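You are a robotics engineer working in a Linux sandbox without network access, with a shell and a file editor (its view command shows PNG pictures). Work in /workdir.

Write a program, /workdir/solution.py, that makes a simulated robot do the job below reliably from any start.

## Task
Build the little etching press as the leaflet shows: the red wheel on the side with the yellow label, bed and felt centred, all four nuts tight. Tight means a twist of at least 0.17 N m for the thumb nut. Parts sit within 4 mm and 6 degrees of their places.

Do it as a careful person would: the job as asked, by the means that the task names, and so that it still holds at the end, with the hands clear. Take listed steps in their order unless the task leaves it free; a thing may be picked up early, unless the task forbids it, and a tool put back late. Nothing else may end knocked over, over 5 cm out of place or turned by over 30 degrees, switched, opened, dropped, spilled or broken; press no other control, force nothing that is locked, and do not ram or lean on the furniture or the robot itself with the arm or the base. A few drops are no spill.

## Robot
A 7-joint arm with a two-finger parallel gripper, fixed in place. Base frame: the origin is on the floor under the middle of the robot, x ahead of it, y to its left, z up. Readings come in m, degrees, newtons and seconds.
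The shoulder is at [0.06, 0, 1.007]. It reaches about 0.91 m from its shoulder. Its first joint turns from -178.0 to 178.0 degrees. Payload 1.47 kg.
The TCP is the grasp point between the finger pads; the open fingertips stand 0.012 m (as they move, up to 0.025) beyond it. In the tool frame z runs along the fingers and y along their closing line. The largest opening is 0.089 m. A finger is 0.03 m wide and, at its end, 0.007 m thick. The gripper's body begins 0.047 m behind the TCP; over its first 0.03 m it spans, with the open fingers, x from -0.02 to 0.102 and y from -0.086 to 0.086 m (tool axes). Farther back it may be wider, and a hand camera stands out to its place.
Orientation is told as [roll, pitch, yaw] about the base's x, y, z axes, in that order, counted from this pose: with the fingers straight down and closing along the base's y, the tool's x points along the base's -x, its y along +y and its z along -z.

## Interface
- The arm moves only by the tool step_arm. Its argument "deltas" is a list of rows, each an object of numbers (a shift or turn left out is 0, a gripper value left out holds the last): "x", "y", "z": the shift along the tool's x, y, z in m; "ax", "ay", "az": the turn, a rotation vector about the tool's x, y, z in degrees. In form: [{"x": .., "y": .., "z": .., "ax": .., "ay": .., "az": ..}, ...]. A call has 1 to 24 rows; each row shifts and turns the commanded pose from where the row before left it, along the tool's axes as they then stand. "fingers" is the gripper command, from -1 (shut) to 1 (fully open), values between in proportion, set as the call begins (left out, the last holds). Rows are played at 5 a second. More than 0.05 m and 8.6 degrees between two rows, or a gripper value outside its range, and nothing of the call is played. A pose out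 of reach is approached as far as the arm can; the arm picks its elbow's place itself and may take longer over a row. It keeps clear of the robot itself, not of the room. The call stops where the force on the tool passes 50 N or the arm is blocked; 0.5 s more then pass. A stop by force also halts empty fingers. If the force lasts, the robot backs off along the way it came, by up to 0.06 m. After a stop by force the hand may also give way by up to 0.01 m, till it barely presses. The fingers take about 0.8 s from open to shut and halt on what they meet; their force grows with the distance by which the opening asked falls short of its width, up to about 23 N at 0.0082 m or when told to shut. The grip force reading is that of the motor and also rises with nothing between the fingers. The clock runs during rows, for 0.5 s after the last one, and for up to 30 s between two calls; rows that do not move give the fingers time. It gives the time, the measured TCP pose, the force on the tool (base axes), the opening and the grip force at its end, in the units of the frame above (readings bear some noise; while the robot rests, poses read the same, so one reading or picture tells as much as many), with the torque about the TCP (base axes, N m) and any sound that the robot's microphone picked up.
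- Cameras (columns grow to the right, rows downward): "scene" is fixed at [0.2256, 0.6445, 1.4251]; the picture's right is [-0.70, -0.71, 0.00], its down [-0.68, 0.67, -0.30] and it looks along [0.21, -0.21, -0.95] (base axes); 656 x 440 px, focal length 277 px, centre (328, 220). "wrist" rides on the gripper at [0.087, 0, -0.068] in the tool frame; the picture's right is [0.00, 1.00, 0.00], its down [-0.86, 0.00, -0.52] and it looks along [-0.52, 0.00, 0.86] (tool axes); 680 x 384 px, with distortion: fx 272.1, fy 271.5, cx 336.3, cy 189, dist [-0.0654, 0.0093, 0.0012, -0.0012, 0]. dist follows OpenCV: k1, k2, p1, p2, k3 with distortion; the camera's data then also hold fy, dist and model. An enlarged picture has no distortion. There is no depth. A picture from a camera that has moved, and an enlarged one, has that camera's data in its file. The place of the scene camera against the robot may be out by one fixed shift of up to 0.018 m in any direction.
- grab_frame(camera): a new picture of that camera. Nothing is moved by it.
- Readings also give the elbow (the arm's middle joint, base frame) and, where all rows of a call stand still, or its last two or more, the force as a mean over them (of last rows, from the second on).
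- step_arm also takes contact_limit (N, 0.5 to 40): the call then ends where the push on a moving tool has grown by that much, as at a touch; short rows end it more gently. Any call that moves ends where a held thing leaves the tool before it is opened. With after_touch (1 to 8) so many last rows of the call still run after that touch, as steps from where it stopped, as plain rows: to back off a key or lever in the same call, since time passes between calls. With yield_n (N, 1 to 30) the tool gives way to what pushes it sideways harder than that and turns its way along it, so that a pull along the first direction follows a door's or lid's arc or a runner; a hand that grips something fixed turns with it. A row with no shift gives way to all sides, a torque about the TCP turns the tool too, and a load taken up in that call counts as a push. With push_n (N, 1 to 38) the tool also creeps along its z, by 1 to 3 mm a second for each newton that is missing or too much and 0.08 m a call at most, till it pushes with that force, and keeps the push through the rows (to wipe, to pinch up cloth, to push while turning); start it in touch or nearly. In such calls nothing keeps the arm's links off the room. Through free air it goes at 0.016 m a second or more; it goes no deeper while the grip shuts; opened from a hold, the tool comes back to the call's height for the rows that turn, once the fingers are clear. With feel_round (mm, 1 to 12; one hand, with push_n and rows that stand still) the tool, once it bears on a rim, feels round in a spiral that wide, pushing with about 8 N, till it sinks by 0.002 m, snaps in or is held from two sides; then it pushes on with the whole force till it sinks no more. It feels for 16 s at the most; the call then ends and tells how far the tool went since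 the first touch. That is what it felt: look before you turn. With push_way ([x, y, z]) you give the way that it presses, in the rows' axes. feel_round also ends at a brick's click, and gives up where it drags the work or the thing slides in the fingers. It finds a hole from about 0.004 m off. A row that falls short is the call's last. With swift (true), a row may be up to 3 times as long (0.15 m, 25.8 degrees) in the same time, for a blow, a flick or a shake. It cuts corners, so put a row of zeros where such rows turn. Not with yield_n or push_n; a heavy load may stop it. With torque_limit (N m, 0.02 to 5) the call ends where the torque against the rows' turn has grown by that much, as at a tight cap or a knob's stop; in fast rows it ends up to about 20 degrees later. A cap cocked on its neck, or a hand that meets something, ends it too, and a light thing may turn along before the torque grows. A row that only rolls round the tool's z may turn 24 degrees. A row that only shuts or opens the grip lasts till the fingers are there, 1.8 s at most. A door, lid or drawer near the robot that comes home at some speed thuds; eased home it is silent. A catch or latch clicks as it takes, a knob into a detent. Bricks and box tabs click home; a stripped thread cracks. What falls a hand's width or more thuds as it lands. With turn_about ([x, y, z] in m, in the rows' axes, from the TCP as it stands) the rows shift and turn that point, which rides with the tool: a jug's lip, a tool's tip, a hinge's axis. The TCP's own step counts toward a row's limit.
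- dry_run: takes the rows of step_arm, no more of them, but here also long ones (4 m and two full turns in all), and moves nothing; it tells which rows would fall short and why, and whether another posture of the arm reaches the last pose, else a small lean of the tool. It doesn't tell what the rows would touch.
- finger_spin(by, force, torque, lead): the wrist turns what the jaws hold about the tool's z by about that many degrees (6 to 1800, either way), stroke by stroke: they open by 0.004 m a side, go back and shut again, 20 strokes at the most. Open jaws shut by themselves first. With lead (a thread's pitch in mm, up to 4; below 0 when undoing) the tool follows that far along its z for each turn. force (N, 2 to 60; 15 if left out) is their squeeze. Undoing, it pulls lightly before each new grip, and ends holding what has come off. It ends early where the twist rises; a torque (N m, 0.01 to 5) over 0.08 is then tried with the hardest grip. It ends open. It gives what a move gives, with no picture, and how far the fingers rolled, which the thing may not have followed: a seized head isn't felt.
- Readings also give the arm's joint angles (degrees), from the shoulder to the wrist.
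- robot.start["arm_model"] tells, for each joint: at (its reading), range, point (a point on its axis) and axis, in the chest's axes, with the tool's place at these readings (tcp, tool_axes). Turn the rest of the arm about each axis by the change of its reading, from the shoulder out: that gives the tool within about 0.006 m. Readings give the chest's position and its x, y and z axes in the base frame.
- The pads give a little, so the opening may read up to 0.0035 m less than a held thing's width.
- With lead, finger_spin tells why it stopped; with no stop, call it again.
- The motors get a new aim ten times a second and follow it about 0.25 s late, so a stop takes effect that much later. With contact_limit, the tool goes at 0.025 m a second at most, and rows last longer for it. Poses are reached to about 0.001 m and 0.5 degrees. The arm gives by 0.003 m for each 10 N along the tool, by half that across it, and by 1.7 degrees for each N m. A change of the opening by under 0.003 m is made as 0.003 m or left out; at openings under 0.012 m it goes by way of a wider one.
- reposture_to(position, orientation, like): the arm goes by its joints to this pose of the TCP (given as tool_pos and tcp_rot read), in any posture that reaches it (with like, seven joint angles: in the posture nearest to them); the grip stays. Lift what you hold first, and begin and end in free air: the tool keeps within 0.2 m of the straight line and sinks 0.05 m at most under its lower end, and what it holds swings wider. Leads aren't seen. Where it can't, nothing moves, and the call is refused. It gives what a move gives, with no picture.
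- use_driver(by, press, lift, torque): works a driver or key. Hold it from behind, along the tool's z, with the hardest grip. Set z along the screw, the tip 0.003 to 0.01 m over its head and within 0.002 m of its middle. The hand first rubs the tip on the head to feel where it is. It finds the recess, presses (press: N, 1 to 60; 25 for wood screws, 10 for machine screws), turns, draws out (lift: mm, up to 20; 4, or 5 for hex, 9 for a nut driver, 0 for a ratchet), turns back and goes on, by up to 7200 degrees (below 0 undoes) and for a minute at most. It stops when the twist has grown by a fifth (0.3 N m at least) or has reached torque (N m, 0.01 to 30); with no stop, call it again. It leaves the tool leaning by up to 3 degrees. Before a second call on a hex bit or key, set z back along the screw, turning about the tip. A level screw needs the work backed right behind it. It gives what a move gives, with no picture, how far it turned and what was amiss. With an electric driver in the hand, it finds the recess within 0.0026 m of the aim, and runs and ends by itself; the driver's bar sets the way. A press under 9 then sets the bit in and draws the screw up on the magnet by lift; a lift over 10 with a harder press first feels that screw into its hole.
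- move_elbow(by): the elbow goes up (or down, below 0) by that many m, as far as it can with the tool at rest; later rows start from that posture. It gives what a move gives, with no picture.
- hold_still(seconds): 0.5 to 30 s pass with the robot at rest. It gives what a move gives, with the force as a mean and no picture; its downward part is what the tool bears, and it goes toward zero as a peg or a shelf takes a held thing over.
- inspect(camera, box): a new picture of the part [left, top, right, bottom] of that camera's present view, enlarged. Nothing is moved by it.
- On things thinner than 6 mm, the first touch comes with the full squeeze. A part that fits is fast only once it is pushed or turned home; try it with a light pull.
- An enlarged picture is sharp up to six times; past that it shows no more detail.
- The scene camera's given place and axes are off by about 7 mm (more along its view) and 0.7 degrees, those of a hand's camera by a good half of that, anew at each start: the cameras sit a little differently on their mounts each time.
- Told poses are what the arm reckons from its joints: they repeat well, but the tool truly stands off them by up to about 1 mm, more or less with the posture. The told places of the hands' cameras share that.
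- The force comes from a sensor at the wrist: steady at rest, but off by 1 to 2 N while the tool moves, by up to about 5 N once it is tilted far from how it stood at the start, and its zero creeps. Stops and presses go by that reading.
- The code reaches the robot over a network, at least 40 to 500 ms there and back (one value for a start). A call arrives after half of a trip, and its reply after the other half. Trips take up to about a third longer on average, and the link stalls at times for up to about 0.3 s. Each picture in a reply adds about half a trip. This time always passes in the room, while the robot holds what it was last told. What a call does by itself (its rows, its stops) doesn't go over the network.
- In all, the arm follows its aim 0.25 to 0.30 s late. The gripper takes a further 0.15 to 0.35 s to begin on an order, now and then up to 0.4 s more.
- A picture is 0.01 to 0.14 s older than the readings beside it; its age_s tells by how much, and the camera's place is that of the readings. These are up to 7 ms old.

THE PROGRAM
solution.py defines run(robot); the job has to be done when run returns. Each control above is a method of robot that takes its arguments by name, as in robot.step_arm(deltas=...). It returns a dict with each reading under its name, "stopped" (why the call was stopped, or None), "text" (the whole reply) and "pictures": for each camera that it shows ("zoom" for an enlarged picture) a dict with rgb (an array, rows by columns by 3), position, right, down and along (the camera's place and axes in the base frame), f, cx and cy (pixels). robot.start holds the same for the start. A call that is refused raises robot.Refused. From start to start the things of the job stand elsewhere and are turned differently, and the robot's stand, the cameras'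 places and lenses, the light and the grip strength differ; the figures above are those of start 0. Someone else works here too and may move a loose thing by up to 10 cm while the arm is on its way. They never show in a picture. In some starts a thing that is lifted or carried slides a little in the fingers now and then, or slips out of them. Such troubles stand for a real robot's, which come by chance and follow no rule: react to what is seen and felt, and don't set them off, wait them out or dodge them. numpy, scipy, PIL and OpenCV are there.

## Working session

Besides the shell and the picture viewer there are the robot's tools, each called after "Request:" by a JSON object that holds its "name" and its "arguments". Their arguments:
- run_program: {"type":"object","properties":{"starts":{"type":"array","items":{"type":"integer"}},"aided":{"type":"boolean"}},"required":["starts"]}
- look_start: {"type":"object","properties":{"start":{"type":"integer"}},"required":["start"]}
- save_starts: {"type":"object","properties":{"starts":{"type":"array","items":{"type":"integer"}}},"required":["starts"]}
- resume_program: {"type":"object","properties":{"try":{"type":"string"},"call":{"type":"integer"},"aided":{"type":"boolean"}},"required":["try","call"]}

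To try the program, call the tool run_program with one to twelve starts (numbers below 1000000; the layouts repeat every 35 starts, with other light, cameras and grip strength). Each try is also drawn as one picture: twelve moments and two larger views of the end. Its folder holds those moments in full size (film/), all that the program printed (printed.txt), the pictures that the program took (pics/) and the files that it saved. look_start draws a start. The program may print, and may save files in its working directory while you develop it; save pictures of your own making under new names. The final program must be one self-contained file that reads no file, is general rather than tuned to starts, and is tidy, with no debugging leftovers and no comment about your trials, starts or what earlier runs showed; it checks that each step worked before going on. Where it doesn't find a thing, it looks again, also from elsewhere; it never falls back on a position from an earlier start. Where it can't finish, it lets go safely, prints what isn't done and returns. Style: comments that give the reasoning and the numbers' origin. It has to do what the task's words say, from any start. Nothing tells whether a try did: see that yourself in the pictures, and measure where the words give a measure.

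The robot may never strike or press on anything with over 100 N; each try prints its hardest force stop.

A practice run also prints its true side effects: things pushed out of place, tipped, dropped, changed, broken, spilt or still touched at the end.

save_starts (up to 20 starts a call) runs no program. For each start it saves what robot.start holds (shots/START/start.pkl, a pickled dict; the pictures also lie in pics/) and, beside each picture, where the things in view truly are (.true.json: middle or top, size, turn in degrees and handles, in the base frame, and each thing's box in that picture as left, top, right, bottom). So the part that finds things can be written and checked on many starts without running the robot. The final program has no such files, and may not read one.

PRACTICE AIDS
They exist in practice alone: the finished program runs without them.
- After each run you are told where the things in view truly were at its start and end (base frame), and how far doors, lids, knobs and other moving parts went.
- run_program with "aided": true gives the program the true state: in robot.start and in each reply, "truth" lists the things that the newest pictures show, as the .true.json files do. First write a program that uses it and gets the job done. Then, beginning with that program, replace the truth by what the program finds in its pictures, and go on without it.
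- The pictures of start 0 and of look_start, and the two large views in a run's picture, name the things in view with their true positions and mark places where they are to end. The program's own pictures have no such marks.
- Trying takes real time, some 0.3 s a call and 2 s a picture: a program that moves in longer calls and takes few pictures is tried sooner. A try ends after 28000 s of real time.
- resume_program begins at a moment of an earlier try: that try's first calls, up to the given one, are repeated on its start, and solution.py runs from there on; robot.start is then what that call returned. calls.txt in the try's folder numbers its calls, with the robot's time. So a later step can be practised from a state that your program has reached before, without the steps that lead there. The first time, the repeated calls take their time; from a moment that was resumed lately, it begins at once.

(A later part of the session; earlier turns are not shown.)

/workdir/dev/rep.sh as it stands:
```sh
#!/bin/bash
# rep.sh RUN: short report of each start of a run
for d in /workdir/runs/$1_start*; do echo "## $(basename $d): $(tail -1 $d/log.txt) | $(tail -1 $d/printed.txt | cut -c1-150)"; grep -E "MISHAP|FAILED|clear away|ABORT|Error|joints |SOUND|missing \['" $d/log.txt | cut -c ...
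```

```bash
cd /workdir; dev/rep.sh 019 10; echo; sed -n '/seat 4 felt 1/,$p' runs/019_start35/log.txt | cut -c1-210 | head -90
```

```text
## 019_start15:   1837 END cpu 174 MB 409 | The press is built.
## 019_start35:   1055 END cpu 235 MB 400 | Looking again: a felt is missing.
   193 MISHAP in check_load : the bearing slipped from the jaws
   521   clear away top roller
   598   PLACE FAILED
   619 MISHAP in advance : the felt would not go in
   835   clear away top roller
   973 MISHAP in advance : what was taken for the felt may be something else
   993     missing ['felt'] pic 44
   993 MISHAP in advance : a felt is missing
  1010     missing ['felt'] pic 46
  1010 MISHAP in advance : a felt is missing
## 019_start41:    775 END cpu 167 MB 410 | Looking again: the felt slipped from the jaws.
   443   PLACE FAILED
   443 MISHAP in set_down : no place was found for the felt
   467 MISHAP in set_down : no place was found for the felt
   500 MISHAP in set_down : no place was found for the felt
   524 MISHAP in set_down : no place was found for the felt
   549 MISHAP in set_down : no place was found for the felt
   573 MISHAP in set_down : no place was found for the felt
   600 MISHAP in set_down : no place was found for the felt
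   621 MISHAP in set_down : no place was found for the felt
   647 MISHAP in set_down : no place was found for the felt
## 019_start44:   1949 END cpu 245 MB 517 | Not done: centring the felt.
    64     missing ['felt', 'top roller'] pic 2
## 019_start48:   2090 END cpu 224 MB 410 | The press is built.
   466   clear away top roller
   696   clear away pressure block
   818   clear away pressure block
   850   PLACE FAILED
   883   clear away pressure block
## 019_start49:   1956 END cpu 181 MB 408 | The press is built.
   188   clear away bearing
   659 MISHAP in grip : the jaws did not get the pressure block
  1674   clear away thumb nut
## 019_start52:   1863 END cpu 190 MB 411 | The press is built.
  1566   clear away thumb nut
## 019_start54:   2240 END cpu 225 MB 401 | The press is built.
   142 MISHAP in grip : the jaws did not get the bearing
   568   clear away top roller
   728 MISHAP in check_load : the top roller slipped from the jaws
   775   clear away top roller
  1950 MISHAP in check_load : the thumb nut slipped from the jaws

   483 == seat 4 felt 1 cpu 158
   502   examine felt 0.74 moved [-0.1  1.   0.7] F[297.5  39.6  19.4] up[-0.    0.01 -1.  ] yaw -15.5 err [-0.8 -0.1  0.3] true tilt 0 yaw -62.0 frame [0. 0. 0.] 0.00 pic 18
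   502   plan felt 4 None
   502   plan felt 4 c6.6 w52 tip[-52.3   0.    6. ] lean 7 7 lift 5
   502   plan top roller 48 c3.3 w26 tip[  0.  -12.5  -7.4] lean 0 0 lift 4
   521   examine top roller 0.51 moved [0.  0.6 0.8] F[225.2  90.5  20.6] up[ 0.09  0.02 -1.  ] yaw 14.8 err [-1.2 -0.6  0. ] true tilt 7 yaw -31.0 frame [0. 0. 0.] 0.00 pic 19
   521   clear away top roller
   521   plan top roller 48 c3.2 w26 tip[  0.  -12.5  -7.4] lean 0 0 lift 4
   535   grip 25.6 off [-0.12  0.42  0.38] F [-0.3 -0.6  0. ] j [ 68.5  40.8  17.3  92.8 -14.4  48.8  32.8]
   540   in hand [0.04 0.04 0.82] [0.01 0.35 0.03] 0.58 err [-0.7 -0.  -0.7] true tilt 8 yaw -45.0 goal [0. 0. 0.] pic 20
   544      play 1.5  F [-0.3  0.  -2.6] M [-0.04 -0.02  0.01] F[201.6  52.9  34.6] up[-0.  0.  1.] yaw -178.5
   544   lowered, left 0.5
   550 == seat 4 felt 2 cpu 168
   568   examine felt 0.71 moved [ 0.4  0.1 -0.7] F[297.3  39.2  18.7] up[ 0.    0.01 -1.  ] yaw 164.5 err [-0.4  0.1 -0.4] true tilt 0 yaw -62.0 frame [0. 0. 0.] 0.00 pic 21
   568   plan felt 4 c6.8 w52 tip[52.3  0.   6. ] lean 7 7 lift 5
   586   grip 52.0 off [-0.17  0.66  1.25] F [0.1 0.1 0.1] j [ 60.8  49.6  25.9  83.1 -19.2  46.7 -27.3]
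   598   in hand [-0.02  0.1   2.24] [-0.41 -3.17 -0.02] 0.72 err [-0.4  0.1 -0.8] true tilt 4 yaw 133.0 goal [-0.16 -0.32  0.  ] pic 22
   598   PLACE FAILED
   598   plan felt 4 c0.9 w52 tip[52.1  0.1  8. ] lean False 10 lift 2
   608   in hand [-0.03  0.09  0.38] [-0.35 -0.85  0.02] 0.80 err [-0.2  0.5 -1.3] true tilt 1 yaw -45.0 goal [0. 0. 0.] pic 23
   612      play 1.5  F [-0.2  0.2  0.2] M [-0.04 -0.04  0.  ] F[293.8  55.7  22.3] up[-0.   -0.01 -1.  ] yaw -178.2
   612   lowered, left -0.5
   619 MISHAP in advance : the felt would not go in
   638     missing [] pic 25
   655   slab bed F[ 0.3  0.1 52.2] up[-0.  0. -1.] yaw 179.7 err [-0.1 -0.4 -0.4] true tilt 0 yaw -47.0
   655 == seat 4 felt 3 cpu 175
   673   examine felt 0.70 moved [-0.9 -0.2 -0.5] F[294.2  56.4  19.4] up[-0.    0.01 -1.  ] yaw -178.3 err [-0.7 -0.2  0.3] true tilt 0 yaw -45.0 frame [0. 0. 0.] 0.00 pic 27
   673   plan felt 4 c6.2 w52 tip[57.5  0.   7.7] lean 0 0 lift 6
   691   grip 52.0 off [ 0.19  0.22 -0.  ] F [-0.1 -0.2 -0.1] j [ 63.   52.5  26.4  75.9 -24.4  57.5 -41.3]
   704   in hand [-0.02  0.07  0.58] [-0.31 -0.63  0.04] 0.79 err [-0.3 -0.4 -1.1] true tilt 1 yaw 133.0 goal [ 0.2  -0.29  0.  ] pic 28
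   714      play 1.5  F [ 0.  -0.2 -0.1] M [0.03 0.   0.01] F[ 0.3 -0.1 61.6] up[-0.  0. -1.] yaw 0.1
   714   lowered, left 0.1
   721 == seat 4 felt 4 cpu 180
   735   examine felt 0.64 moved [-0.8 -0.1  0.7] F[ 0.   0.6 56. ] up[-0.01 -0.04 -1.  ] yaw -179.9 err [-0.6 -0.6  0.9] true tilt 0 yaw 133.0 frame [0.47 0.12 0.  ] -0.25 pic 29
   735 == seat 5 top roller 1 cpu 182
   748   examine top roller 0.49 moved [-0.   0.8 -0.6] F[201.7  53.3  29.5] up[-0.1  -0.   -0.99] yaw 1.8 err [-0.8 -0.3 -0.2] true tilt 7 yaw -45.0 frame [0. 0. 0.] 0.00 pic 30
   748   plan top roller 48 c2.3 w26 tip[ 0.  -0.  -5.9] lean 0 0 lift 0
   763   grip 25.6 off [0.42 0.3  0.28] F [0.2 1.1 0.1] j [71.1 43.9  9.7 84.1 -8.1 52.6 38. ]
   769   in hand [-0.03  0.07  0.22] [ 0.    0.3  -0.02] 0.70 err [-0.6  0.3 -0.3] true tilt 8 yaw -47.0 goal [ 0.44  0.05 -0.  ] pic 31
   779      play 1.5  F [0.  0.  0.6] M [ 0.02 -0.03  0.  ] F[-0.1 -0.9 68.3] up[-0.  0.  1.] yaw -179.8
   780      play None  F [0.1 0.5 0.9] M [ 0.09 -0.1   0.01] F[-0.2 -0.8 68.3] up[-0.01  0.    1.  ] yaw -179.8
   780   lowered, left -0.2
   784 == seat 5 top roller 2 cpu 184
   797   examine top roller 0.56 moved [-0.1 -0.1 -0.1] F[ 0.3  0.1 68.4] up[-0.05 -0.   -1.  ] yaw -0.3 err [-0.3 -0.3 -0.3] true tilt 7 yaw -47.0 frame [-0.3   0.04 -0.  ] 0.24 pic 32
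   808   slab bed F[ 0.1  0.5 52.2] up[-0.  0. -1.] yaw 179.6 err [-0.4 -0.6 -0.4] true tilt 0 yaw -47.0
   808   slab felt F[-27.1  -0.1  56. ] up[-0.01 -0.04 -1.  ] yaw 179.6 err [ 18.9 -19.9   0.9] true tilt 0 yaw 133.0
   808 == seat 4 felt 4 cpu 187
   821   examine felt 0.43 moved [ 1.6 -2.8 -0.1] F[-29.7   0.4  55.8] up[ 0. -0. -1.] yaw 0.0 err [ 20.5 -22.7   0.8] true tilt 0 yaw 133.0 frame [-0.53  0.06  0.01] -0.14 pic 34
   835   examine top roller 0.56 moved [-0.1 -0.2  0.1] F[ 0.3  0.1 68.4] up[-0.05 -0.   -1.  ] yaw -0.4 err [-0.3 -0.4 -0.2] true tilt 7 yaw -47.0 frame [0.41 0.17 0.02] 0.11 pic 35
   835   clear away top roller
   835   plan top roller 48 c2.1 w26 tip[ 0.  -0.  -5.9] lean 0 0 lift 0
   856   grip 25.6 off [0.38 0.18 0.34] F [ 0.3 -0.6  0.4] j [55.2 32.4  5.  96.1 -3.6 51.6 18.3]
   864   in hand [0.   0.07 0.59] [ 0.  -0.   0.1] 0.59 err [-0.6 -0.5 -0.4] true tilt 7 yaw -45.0 goal [0. 0. 0.] pic 36
   869      play 1.5  F [-0.4  0.7 -1.1] M [ 0.03 -0.05  0.03] F[202.1  53.   29.3] up[-0.  0.  1.] yaw -178.5
   869   lowered, left -0.7
   876 == seat 4 felt 5 cpu 192
   890   examine felt 0.68 moved [-21.1  22.   -0.5] F[ 0.5  0.6 52.5] up[-0.    0.03  1.  ] yaw -179.8 err [-0.7 -0.7  0.2] true tilt 0 yaw 133.0 frame [-0.14 -0.05  0.  ] -0.22 pic 37
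   890 == seat 5 top roller 3 cpu 194
   906   examine top roller 0.58 moved [-0.4  0.1 -0.8] F[202.   53.8  29.3] up[-0.  0.  1.] yaw -178.2 err [-0.2  0.  -0.3] true tilt 7 yaw -45.0 frame [0. 0. 0.] -0.00 pic 38
   906   plan top roller 48 c2.3 w26 tip[ 0.  -0.  -5.9] lean 0 0 lift 0
   921   grip 25.6 off [-0.21 -0.21 -0.39] F [0.3 1.1 0.4] j [74.5 43.2  5.3 84.8 -4.6 52.  36.2]
   928   in hand [-0.01  0.06  0.2 ] [ 0.   -0.16 -0.01] 0.71 err [-1.  -0.5  0.2] true tilt 7 yaw -47.0 goal [-0.16 -0.01 -0.  ] pic 39
   937      play 1.5  F [ 0.3 -0.4  0.1] M [-0.01 -0.01 -0.01] F[ 0.3 -0.  68. ] up[-0.  0.  1.] yaw -179.9
   937   lowered, left -0.5
   941 == seat 5 top roller 4 cpu 197
   954   examine top roller 0.58 moved [-0.3  0.5 -0.1] F[ 0.3 -0.  68.4] up[-0.  0.  1.] yaw -0.2 err [-0.2 -0.1 -0.2] true tilt 7 yaw -47.0 frame [ 0.26 -0.13  0.01] 0.19 pic 40
   965   slab bed F[ 0.3  0.4 52.2] up[-0.  0. -1.] yaw 179.6 err [-0.2 -0.4 -0.4] true tilt 0 yaw -47.0
   965   slab felt F[-27.5  -0.1  52.5] up[-0.    0.03  1.  ] yaw 179.9 err [ 19.2 -20.3   0.2] true tilt 0 yaw 133.0
   965 == seat 4 felt 5 cpu 200
   973   examine felt 0.35 moved [ 0.5 -0.7 -0.7] F[-28.3  -0.1  54.6] up[ 0.01  0.04 -1.  ] yaw 179.8 err [ 19.7 -21.1  -0.5] true tilt 0 yaw 133.0 frame [-0.16  0.07 -0.02] -0.10 pic 42
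   973 MISHAP in advance : what was taken for the felt may be something else
   993     missing ['felt'] pic 44
   993 == seat 4 felt 6 cpu 205
   993 MISHAP in advance : a felt is missing
  1010     missing ['felt'] pic 46
  1010 == seat 4 felt 7 cpu 218
  1010 MISHAP in advance : a felt is missing
  1038     missing ['felt'] pic 48
  1055 ABORT
  1055 END cpu 235 MB 400
```

```bash
cd /workdir && sed -n '/seat 4 felt 1/,$p' runs/019_start41/log.txt | cut -c1-210 | head -60; echo; echo 44; grep -E "felt|bed|slab" runs/019_start44/log.txt | cut -c1-210; echo 52; grep -E "felt|bed|slab" runs/019_start52/log.txt | cut -c1-210
```

```text
   399 == seat 4 felt 1 cpu 123
   414   examine felt 0.66 moved [0.1 0.  0.6] F[-302.4 -101.5   16.4] up[ 0. -0.  1.] yaw 176.7 err [ 0.5 -0.3  0.1] true tilt 0 yaw -48.0 frame [0. 0. 0.] -0.00 pic 15
   414   plan felt 4 c6.1 w52 tip[57.5  0.  -4.9] lean 0 0 lift 6
   433   grip 52.2 off [ 0.63 -0.57  0.13] F [0.  0.2 0.2] j [ 84.4  40.8   8.6  92.2  -7.7  47.4 -36. ]
   443   in hand [ 8.82 -0.    7.15] [ 0.05 17.41  0.01] 0.21 err [ 52.  -31.3  25.8] true tilt 121 yaw 177.0 goal [-0.   -0.21  0.  ] pic 16
   443   PLACE FAILED
   443   plan felt 4 None
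   443   plan felt 12 None
   443   plan felt 12 None
   443   plan felt 12 None
   443   plan felt 12 None
   443   plan felt 12 None
   443   plan felt 12 None
   443 MISHAP in set_down : no place was found for the felt
   467     update top roller 0.41 [200. 477. 761.] up [-0. -0.  1.]
   467     missing [] pic 18
   467   plan felt 4 None
   467   plan felt 12 None
   467   plan felt 12 None
   467   plan felt 12 None
   467   plan felt 12 None
   467   plan felt 12 None
   467   plan felt 12 None
   467 MISHAP in set_down : no place was found for the felt
   500     missing [] pic 20
   500   plan felt 4 None
   500   plan felt 12 None
   500   plan felt 12 None
   500   plan felt 12 None
   500   plan felt 12 None
   500   plan felt 12 None
   500   plan felt 12 None
   500 MISHAP in set_down : no place was found for the felt
   524     missing [] pic 22
   524   plan felt 4 None
   524   plan felt 12 None
   524   plan felt 12 None
   524   plan felt 12 None
   524   plan felt 12 None
   524   plan felt 12 None
   524   plan felt 12 None
   524 MISHAP in set_down : no place was found for the felt
   549     missing [] pic 24
   549   plan felt 4 None
   549   plan felt 12 None
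   549   plan felt 12 None
   549   plan felt 12 None
   549   plan felt 12 None
   549   plan felt 12 None
   549   plan felt 12 None
   549 MISHAP in set_down : no place was found for the felt
   573     missing [] pic 26
   573   plan felt 4 None
   573   plan felt 12 None
   573   plan felt 12 None
   573   plan felt 12 None
   573   plan felt 12 None
   573   plan felt 12 None
   573   plan felt 12 None
   573 MISHAP in set_down : no place was found for the felt

44
    64     survey bed 0.43 [152. 737. 760.] up [ 0. -0. -1.]
    64     missing ['felt', 'top roller'] pic 2
   116     update felt 0.43 [108. 634. 797.] up [ 0.66 -0.56 -0.49]
   407 == seat 3 bed 1 cpu 180
   422   examine bed 0.63 moved [ 0.8  0.5 -0.2] F[-272.    41.9   16.2] up[0.   0.01 1.  ] yaw -2.3 err [ 1.8  0.2 -0.7] true tilt 0 yaw -43.0 frame [0. 0. 0.] 0.00 pic 13
   422   plan bed 4 c8.0 w54 tip[67.9  0.   1.4] lean 7 7 lift 6
   471 == seat 3 bed 2 cpu 187
   486   examine bed 0.64 moved [ 2.7 -1.7 -0.1] F[ 2.9  0.3 46.4] up[-0. -0.  1.] yaw -180.0 err [ 1.3  0.6 -0.4] true tilt 0 yaw -41.0 frame [ 0.23  0.17 -0.01] -0.01 pic 15
   486   plan bed 4 c9.6 w54 tip[-89.4   0.   -5.9] lean 8 7 lift 0
   537 == seat 3 bed 3 cpu 193
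   553   examine bed 0.63 moved [ 1.3  0.2 -0.3] F[ 0.9  0.9 46.2] up[-0.  0.  1.] yaw 179.8 err [ 1.2  0.5 -0.6] true tilt 0 yaw 139.0 frame [-0.03  0.08 -0.02] 0.01 pic 17
   553 == seat 4 felt 1 cpu 195
   563   examine felt 0.56 moved [0.4 0.6 0.7] F[-239.7  -64.9   58. ] up[ 0.87  0.01 -0.49] yaw 174.1 err [ 0.9  0.8 -0.6] true tilt 120 yaw 133.0 frame [0. 0. 0.] -0.00 pic 18
   563   plan felt 4 c11.1 w52 tip[-45.1   0.   -4.4] lean 3 59 lift 6
   605 == seat 4 felt 2 cpu 199
   620   examine felt 0.60 moved [ 1.5 -1.9 -0.5] F[ 2.4 -0.3 52. ] up[-0.   -0.06  1.  ] yaw -0.2 err [ 1.5 -0.5 -0.4] true tilt 180 yaw 139.0 frame [0.05 0.02 0.02] 0.04 pic 20
   705   slab bed F[ 0.7  0.9 46.2] up[-0.  0.  1.] yaw 179.9 err [ 1.4  0.4 -0.6] true tilt 0 yaw 139.0
   705   slab felt F[ 1.5 -0.2 52. ] up[-0.   -0.06  1.  ] yaw -0.1 err [ 1.2  0.  -0.5] true tilt 180 yaw 139.0
  1946   slab bed F[ 0.6  0.6 46.2] up[-0.  0.  1.] yaw 179.8 err [ 1.   0.1 -0.6] true tilt 0 yaw 138.0
  1946   slab felt F[31.3  0.5 51.9] up[-0.   -0.06  1.  ] yaw -0.5 err [ 23.  -20.2  -0.5] true tilt 180 yaw 139.0
52
    52     survey bed 0.53 [322. 706. 756.] up [-0.09 -0.07  0.99]
    52     survey felt 0.72 [227. 652. 757.] up [ 0.01 -0.01  1.  ]
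   320 == seat 3 bed 1 cpu 134
   341   examine bed 0.56 moved [ 1.3 -0.1  3.9] F[-247.   132.    21.5] up[-0.01 -0.02 -1.  ] yaw 160.7 err [ 0.1  0.6 -0.4] true tilt 0 yaw -45.0 frame [0. 0. 0.] -0.00 pic 12
   341   plan bed 4 c10.6 w54 tip[-71.8   0.    6.2] lean 23 22 lift 6
   388 == seat 3 bed 2 cpu 137
   396   examine bed 0.70 moved [ 0.6 -0.3 -0.9] F[ 0.3 -0.1 51.6] up[ 0.   -0.01 -1.  ] yaw 179.7 err [-0.1  1.2 -0.5] true tilt 0 yaw 154.0 frame [ 0.3   0.09 -0.05] -0.13 pic 14
   396 == seat 4 felt 1 cpu 139
   414   examine felt 0.74 moved [0.6 0.5 1.6] F[-310.3   41.6   16. ] up[-0.  0.  1.] yaw 160.9 err [-0.4  0.2  0.5] true tilt 0 yaw -45.0 frame [0. 0. 0.] -0.00 pic 15
   414   plan felt 4 c6.1 w52 tip[-57.5   0.   -4.9] lean 0 0 lift 6
   464 == seat 4 felt 2 cpu 144
   478   examine felt 0.64 moved [0.3 0.1 0.4] F[ 0.4  0.1 52.9] up[-0.   -0.01  1.  ] yaw 179.8 err [ 1.  -0.5  1.2] true tilt 0 yaw 154.0 frame [-0.13  0.08 -0.  ] 0.30 pic 17
   558   slab bed F[ 0.4 -0.3 51.6] up[ 0.   -0.01 -1.  ] yaw -179.9 err [-0.   0.8 -0.5] true tilt 0 yaw 154.0
   558   slab felt F[-0.2  0.1 52.9] up[-0.   -0.01  1.  ] yaw 180.0 err [ 0.7 -0.6  1.2] true tilt 0 yaw 154.0
  1860   slab bed F[ 1.2 -0.  51.6] up[ 0.   -0.01 -1.  ] yaw 179.8 err [ 0.7  0.8 -0.6] true tilt 0 yaw 154.0
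  1860   slab felt F[-1.5  2.6 52.9] up[-0.   -0.01  1.  ] yaw -177.1 err [-0.6  0.4  1.1] true tilt 0 yaw 157.0
```

```bash
cd /workdir && ls dev && wc -l dev/[a-l]_*.py dev/x_debug.py && cat dev/g_scout.py
```

```text
a_geom.py
b_view.py
base0.py
big.pkl
c_shapes.py
cal1.pkl
cal2.pkl
cal3.pkl
cal4.pkl
cal5.pkl
d_search.py
d_tcalib.py
e_arm.py
ed.py
f_world.py
frame_fit.pkl
g_scout.py
h_plan.py
i_fit.py
m_f11.py
m_frame.py
m_joint.py
m_joint2.py
m_joint3.py
m_joint4.py
m_parts.py
meas.py
poses.pkl
rep.sh
sv.py
t1.py
t10.py
t11.py
t12.py
t13.py
t14.py
t15.py
t16.py
t17.py
t18.py
t19.py
t2.py
t20.py
t21.py
t22.py
t23.py
t24.py
t3.py
t4.py
t5.py
t6.py
t7.py
t8.py
t9.py
x_debug.py
x_felt.py
x_noise.py
x_phys.py
x_rows.py
   275 dev/a_geom.py
   292 dev/b_view.py
   130 dev/c_shapes.py
   234 dev/d_search.py
    46 dev/d_tcalib.py
   206 dev/e_arm.py
   206 dev/f_world.py
   283 dev/g_scout.py
   253 dev/h_plan.py
   357 dev/i_fit.py
   137 dev/x_debug.py
  2419 total


# ---------------------------------------------------------------------------
# Finding things
# ---------------------------------------------------------------------------
# A shape at its true pose matches by 0.4 to 0.8, a paint spot or another part by less than 0.3.
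FOUND = 0.33
# Large parts come first, since a small one of the same paint also fits a corner of them.
SEARCH_ORDER = (DRIVE,), (BED,), (FELT,), (ROLLER,), (YOKE,), (BLOCK,), (BEARING, NUT)
REACH = 910  # of the arm, from its shoulder
FRAME_BOX = box((-95, 95), (-46, 46), (0, STUD_Z))


class Scout:
    """Takes the wrist camera round, and keeps the world up to date."""

    def __init__(self, pilot):
        self.pilot, self.arm, self.world = pilot, pilot.arm, pilot.world
        self.refuted = []  # finds that a close look did not bear out

    def azimuth(self, point):
        return heading(point - self.arm.shoulder)

    def seen(self, view):
        """The view, with what the jaws hold marked as standing in its way."""
        view.blockers += self.pilot.bodies(view.tool)[1:]
        return view

    def usable(self, tools):
        """The strain of each of these viewpoints; inf where the hand would come near something."""
        tools = np.array(tools)
        strain = np.maximum(self.arm.strain(tools), self.arm.strain(shift(z=40) @ tools))
        return np.array([s if s < 1 and self.pilot.room(T, 25) > 24 else np.inf for s, T in zip(strain, tools)])

    def go_to_first(self, tools):
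        """Go to the first of these viewpoints that is easy to reach, or else to the easiest.

        If none can be reached, they are all drawn toward a place where the arm is at ease.
        """
        tools, shoulder = np.array(tools), self.arm.shoulder
        easy = np.r_[shoulder[:2] + 430 * unit(tools[0, :2, 3] - shoulder[:2]), self.world.bench + 330]
        for _ in range(8):
            strain = self.usable(tools)
            if strain.min() < 1:
                return self.pilot.travel(tools[np.maximum(strain, 0.7).argmin()])
            tools[:, :3, 3] += 0.2 * (easy - tools[:, :3, 3])
        raise Mishap("no viewpoint could be reached")

    def survey(self):
        """Find everything, beginning with no knowledge of the bench."""
        self.world.__init__()
        self.pilot.withdraw()
        self.find_leaflet(self.find_frame())
        views = self.bench_views()
        self.world.top = bench_top(views, self.world.fixtures[LEAFLET].pose, self.world.things())
        self.discover(views)
        self.find_boards(views)
        # A part that has not been found might stand in the hand's way.
        for _ in range(2):
            if any(self.world.missing(seat.shape) for seat in SEATS):
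                self.update(self.bench_views(vary=1))

    def find_frame(self):
        """Look round from above for the green frame, then calibrate on it. Returns the wide views."""
        arm, world = self.arm, self.world
        centre, first = np.r_[arm.shoulder[:2], world.bench], self.azimuth(arm.tool[:3, 3])
        spots = box(*[np.arange(-850, 851, 12)] * 2, np.arange(-15, 86, 25))
        spots = centre + spots[np.abs(np.hypot(*spots.T[:2]) - 550) < 300]
        for offset in (0, 45, -45, 90, -90, 135, -135):
            views = []
            for side in np.clip(first + offset, -140, 140) + np.array([-12, 12]):
                self.pilot.travel(arm.viewpoint(centre + apply(turn(Z, side), 540 * X), 500, side, 0))
                arm.wood = wood_tone(arm.picture(arm.lens[1], 1).rgb, arm.wood)
                views.append(arm.picture(arm.lens[1], 1))
            finds = [locate(FRAME, views, spot, tumbled=False) for spot in blobs(FRAME, views, spots, 3)]
            score, T = max(finds, key=lambda find: find[0], default=(0, None))
            if score > 0.27 and self.measure_frame(T, views):
                return views
        raise Mishap("the press frame was not found")

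    def measure_frame(self, T, wide):
        """Look at the frame from three sides; calibrate the camera, and see which side has the label."""
        arm, middle, views, fingers = self.arm, apply(T, FRAME.middle), [], []
        for side, slant in ((100, 35), (0, 20), (-100, 35)):
            self.go_to_first([arm.viewpoint(middle, 420, self.azimuth(middle) + share * side, share * slant, 25)
                              for share in (1, 0.8, 0.6, 0.4)])
            views.append(arm.picture_of(apply(T, FRAME_BOX), 1.2))
            wide.append(arm.picture(arm.lens[1], 1))
            fingers.append(arm.picture(arm.lens[2] * (0.5, 0.78), 1.9))
        arm.mount[:] = np.eye(4)
        # The dark fingers show best against the brightest ground.
        sight = find_fingers(arm.mount, max(fingers, key=lambda view: np.percentile(view.rgb[view.clear()], 25)))
        poses = scattered(FRAME, T[None], 2000, 10, 4, LEVEL)
        _, T = best_fit(FRAME, poses, [view.crop(middle, 150, 0.7) for view in views], 4, guesses=[T], ways=LEVEL)
        T = calibrate(arm.mount, T, views, [sight], (5, 4, 3, 3, 2, 2, 1.5, 1.5, 1, 1, 1))
        T = max((T, T @ turn(Z, 180)), key=lambda T: label_seen(T, views))
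        score = match(FRAME, T, views)
        if score < FOUND or label_seen(T, views) < 0.2:
            return False
        self.world.fixtures[FRAME], self.world.bench = Thing(FRAME, T, score), T[2, 3]
        return True

    def find_leaflet(self, views):
        """The leaflet stands near the frame, and faces the robot more or less."""
        foot, steps = self.world.frame[:3, 3], np.arange(-240, 241, 16)
        poses = np.vstack([pose(turn(Z, self.azimuth(foot) - 90 + a)[:3, :3], foot + box(steps, steps, [0]))
                           for a in range(-60, 61, 5)])
        crops = [crop for view in views if (crop := view.crop(foot, 900, 0.5))]
        score, T = best_fit(LEAFLET, poses, crops, 10, self.world.things(), ways=FLAT)
        if score < FOUND:
            raise Mishap("the leaflet was not found")
        self.world.fixtures[LEAFLET] = Thing(LEAFLET, T, score)

    def bench_views(self, vary=0):
        """Panoramas from a zigzag along the bench, so that each thing is seen with parallax both ways.

        With vary, the stations are moved at random, to see into what was hidden before.
        """
        leaflet, views = self.world.fixtures[LEAFLET].pose, []
        stations = [(apply(leaflet, (x + vary * RANDOM.uniform(-70, 70), -110, 0)), slant + vary * RANDOM.uniform(-15, 15))
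                    for x, slant in ((-290, 22), (-95, -5), (95, 22), (290, -5))]
        if np.linalg.norm(stations[0][0] - self.arm.tool[:3, 3]) > np.linalg.norm(stations[-1][0] - self.arm.tool[:3, 3]):
            stations.reverse()
        for target, slant in stations:
            side = heading(leaflet[:3, 1]) + vary * RANDOM.uniform(-30, 30)
            self.go_to_first([self.arm.viewpoint(target, 420, side, s)
                              for s in sorted(range(-20, 41, 3), key=lambda s: abs(s - slant))])
            views.append(self.seen(self.arm.panorama()))
        return views

    def views_round(self, spot, distance=290):
        """Panoramas of that spot on the bench from three sides."""
        target = np.r_[spot[:2], self.world.bench + 20]
        sides = self.azimuth(target) + RANDOM.uniform(-20, 20) + np.array([-90, 0, 90])
        views = []
        for side in sides:
            self.go_to_first([self.arm.viewpoint(target, distance + more, side + turned, slant)
                              for more in (0, 100) for turned in (0, 30, -30) for slant in (20, 8, -8)])
            views.append(self.seen(self.arm.panorama()))
        return views

    def find_boards(self, views):
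        """The boards lie square to the leaflet, each under most of its parts."""
        world, leaflet, steps = self.world, self.world.fixtures[LEAFLET].pose, np.arange(-130, 131, 8)
        reliefs = [crop.relief() for view in views if (crop := view.crop(world.frame[:3, 3], 900, 1))]
        large = (DRIVE, ROLLER, BED, FELT)
        for board in (ROLLER_BOARD, FITTINGS_BOARD):
            middles = [part.middle for part in world.parts if (part.shape in large) == (board is ROLLER_BOARD)]
            if not middles:
                raise Mishap(f"no part of the {board.name} was found")
            spots = np.r_[np.median(middles, 0)[:2], world.bench] + box(steps, steps, [0])
            poses = np.vstack([pose((turn(Z, a) @ leaflet)[:3, :3], spots) for a in (-4, 0, 4)])
            score, T = best_fit(board, poses, reliefs, 4, world.things(), ways=FLAT, colour=False)
            world.fixtures[board] = Thing(board, T, score)

    def discover(self, views):
        """Search the views for the parts that are missing.

        A fair match is taken only after more spots have been tried for a good one.
        """
        world, leaflet = self.world, self.world.fixtures[LEAFLET].pose
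        (left, near, _), (right, far, _) = world.top.min(0), world.top.max(0)
        spots = np.vstack([apply(leaflet, box(np.arange(left, right, 4), np.arange(near, far, 4), (8, 16, 24, 34, 50))),
                           apply(world.frame, box(np.arange(-96, 97, 4), np.arange(-48, 49, 4), range(62, 125, 10)))])
        spots = spots[np.linalg.norm(spots - self.arm.shoulder, axis=1) < REACH]
        within = [(world.top, leaflet), (FRAME_BOX * 1.2, world.frame)]
        for shapes in SEARCH_ORDER:
            tried, finds = [], []
            for enough in (0.48, 0.41, FOUND):
                if not (wanted := [shape for shape in shapes if world.missing(shape) > 0]):
                    break
                count = sum(map(world.missing, wanted)) + 2
                seeds = [seed for seed in blobs(wanted[0], views, spots, count + len(tried), world.things(), within)
                         if all(np.linalg.norm(seed - old) > 6 for old in tried)][:count]
                tried += seeds
                for seed, shape in itertools.product(seeds, wanted):
                    score, T = locate(shape, views, seed, world.things())
                    finds.append(Thing(shape, T, score))
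                for find in sorted(finds, key=lambda find: -find.score):
                    if find.score > enough and world.missing(find.shape) > 0 and self.plausible(find):
                        world.parts.append(find)

    def plausible(self, find):
        """A new find lies on the bench, is no known thing over again, and has not been refuted."""
        points = apply(find.pose, find.shape.cloud)
        shared = [(other.shape.distance(apply(inv(other.pose), points), 2) < 1.5).mean() for other in self.world.parts]
        twice = any(np.linalg.norm(other.middle - find.middle) < 0.8 * min(other.shape.radius, find.shape.radius)
                    for other in self.world.parts + self.refuted if other.shape.paints == find.shape.paints)
        return self.world.on_bench(*find) and max(shared, default=0) < 0.6 and not twice

    def update(self, views):
        """Bring the frame and the loose parts up to date from new panoramas."""
        world = self.world
        if not self.follow_frame(views):
            self.refind_frame(views)
        for part in world.loose():
            crops, others = cropped(part.shape, views, part.middle), world.things(part)
            if any(view.shows(apply(part.pose, part.shape.cloud), others).mean() > 0.5 for view in crops):
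                T = fit(part.shape, part.pose, crops, (2, 1.5, 1, 1), others)
                if match(part.shape, T, crops, others) < 0.8 * FOUND:
                    world.parts.remove(part)
        self.discover(views)

    def follow_frame(self, views):
        """Follow a small shift of the frame. False if the views show that it is not where it was."""
        world = self.world
        others = world.things(world.fixtures[FRAME])
        if sum(len(shown_edges(FRAME, world.frame, view, others)) for view in views) < 200:
            return True
        T = fit(FRAME, world.frame, views, (3, 2, 1.5, 1, 0.7, 0.7), others, stiffness([3, 3, 0.05, 0.01, 0.01, 2]))
        if agreement(FRAME, T, views, others) < 0.25:
            return False
        world.move_frame(T)
        return True

    def refind_frame(self, views):
        """Search for the frame up to 12 cm from where it was."""
        world = self.world
        poses = scattered(FRAME, world.frame[None], 20000, 70, 30, FLAT)
        crops = [crop for view in views if (crop := view.crop(world.frame[:3, 3], 220, 1.5))]
        score, T = best_fit(FRAME, poses, crops, 4, guesses=[world.frame], ways=FLAT)
        if score > 0.2:
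            world.move_frame(max((T, T @ turn(Z, 180)), key=lambda T: label_seen(T, crops)))

    def best_viewpoints(self, part):
        """The two viewpoints that together tell most of the part's pose, the nearer one first."""
        arm, shape = self.arm, part.shape
        for distance in 160 + 1.3 * shape.radius + np.array([0, 80, 160]):
            tools = np.array([arm.viewpoint(part.middle, distance, side, slant)
                              for side in np.arange(0, 360, 24) + RANDOM.uniform(0, 24) for slant in (8, 25, 42)])
            strain = self.usable(tools)
            tools, strain = tools[strain < 1], strain[strain < 1]
            if len(tools) >= 8:
                break
        if len(tools) < 2:
            if not part.seat:
                self.refute(part)
            raise Mishap(f"the {shape.name} lies out of reach")
        others = self.world.things(part)
        H = np.array([information(shape, part.pose, (T @ arm.camera)[:3, 3], others) for T in tools])
        # A quarter turn of the wrist is thought worth half as much knowledge of one coordinate.
        rolls = arm.solve(tools)[:, 6]
        effort = np.abs(rolls[:, None] - arm.joints[6]) + np.abs(rolls[:, None] - rolls)
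        merit = np.linalg.slogdet(H[:, None] + H + 100 * FREE)[1] - effort / 200 - 2 * (strain[:, None] ** 2 + strain ** 2)
        np.fill_diagonal(merit, -np.inf)
        return tools[list(np.unravel_index(merit.argmax(), merit.shape))]

    def close_views(self, part):
        """Two close views of the part's place. Where the frame is near, that is followed as well."""
        arm, world, shape = self.arm, self.world, part.shape
        close, wide = [], []
        for tool in self.best_viewpoints(part):
            self.pilot.travel(tool)
            close.append(arm.picture_of(apply(part.pose, box(*zip(shape.low - 10, shape.high + 10))), 1.1))
            if (np.abs(apply(inv(world.frame), part.middle)[:2]) < (95, 50)).all():
                wide.append(arm.picture_of(apply(world.frame, FRAME_BOX), 1))
        if not self.follow_frame(wide):
            raise Mishap("the frame has moved", world.frame[:3, 3])
        return close

    def refute(self, part):
        self.world.parts.remove(part)
        self.refuted.append(part)

    def examine(self, part):
        """Measure a loose part's pose from close by."""
        shape, views, others = part.shape, self.close_views(part), self.world.things(part)
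        score, T = locate(shape, views, apply(part.pose, telling_patch(shape)[0]), others, [part.pose])
        if score < FOUND or not self.world.on_bench(shape, T):
            self.refute(part)
            raise Mishap(f"the {shape.name} is not where it was", part.middle)
        # Upside down a part may have much the same outline, so that is given a fair try.
        upset = fit(shape, T @ about(shape.middle, turn(X, 180)), views, (1, 0.7, 0.5, 0.4), others)
        part.pose, part.score = max((T, upset), key=lambda T: match(shape, T, views, others, 0.25)), score

    def follow_slabs(self, slabs):
        """See where the bed and the felt now lie in the frame. They can only have slid."""
        views = self.close_views(slabs[0])
        for slab in slabs:
            poses = scattered(slab.shape, slab.pose[None], 4000, 10, 3, FLAT)
            slab.pose = best_fit(slab.shape, poses, views, 2, self.world.things(slab), [slab.pose], FLAT)[1]
```

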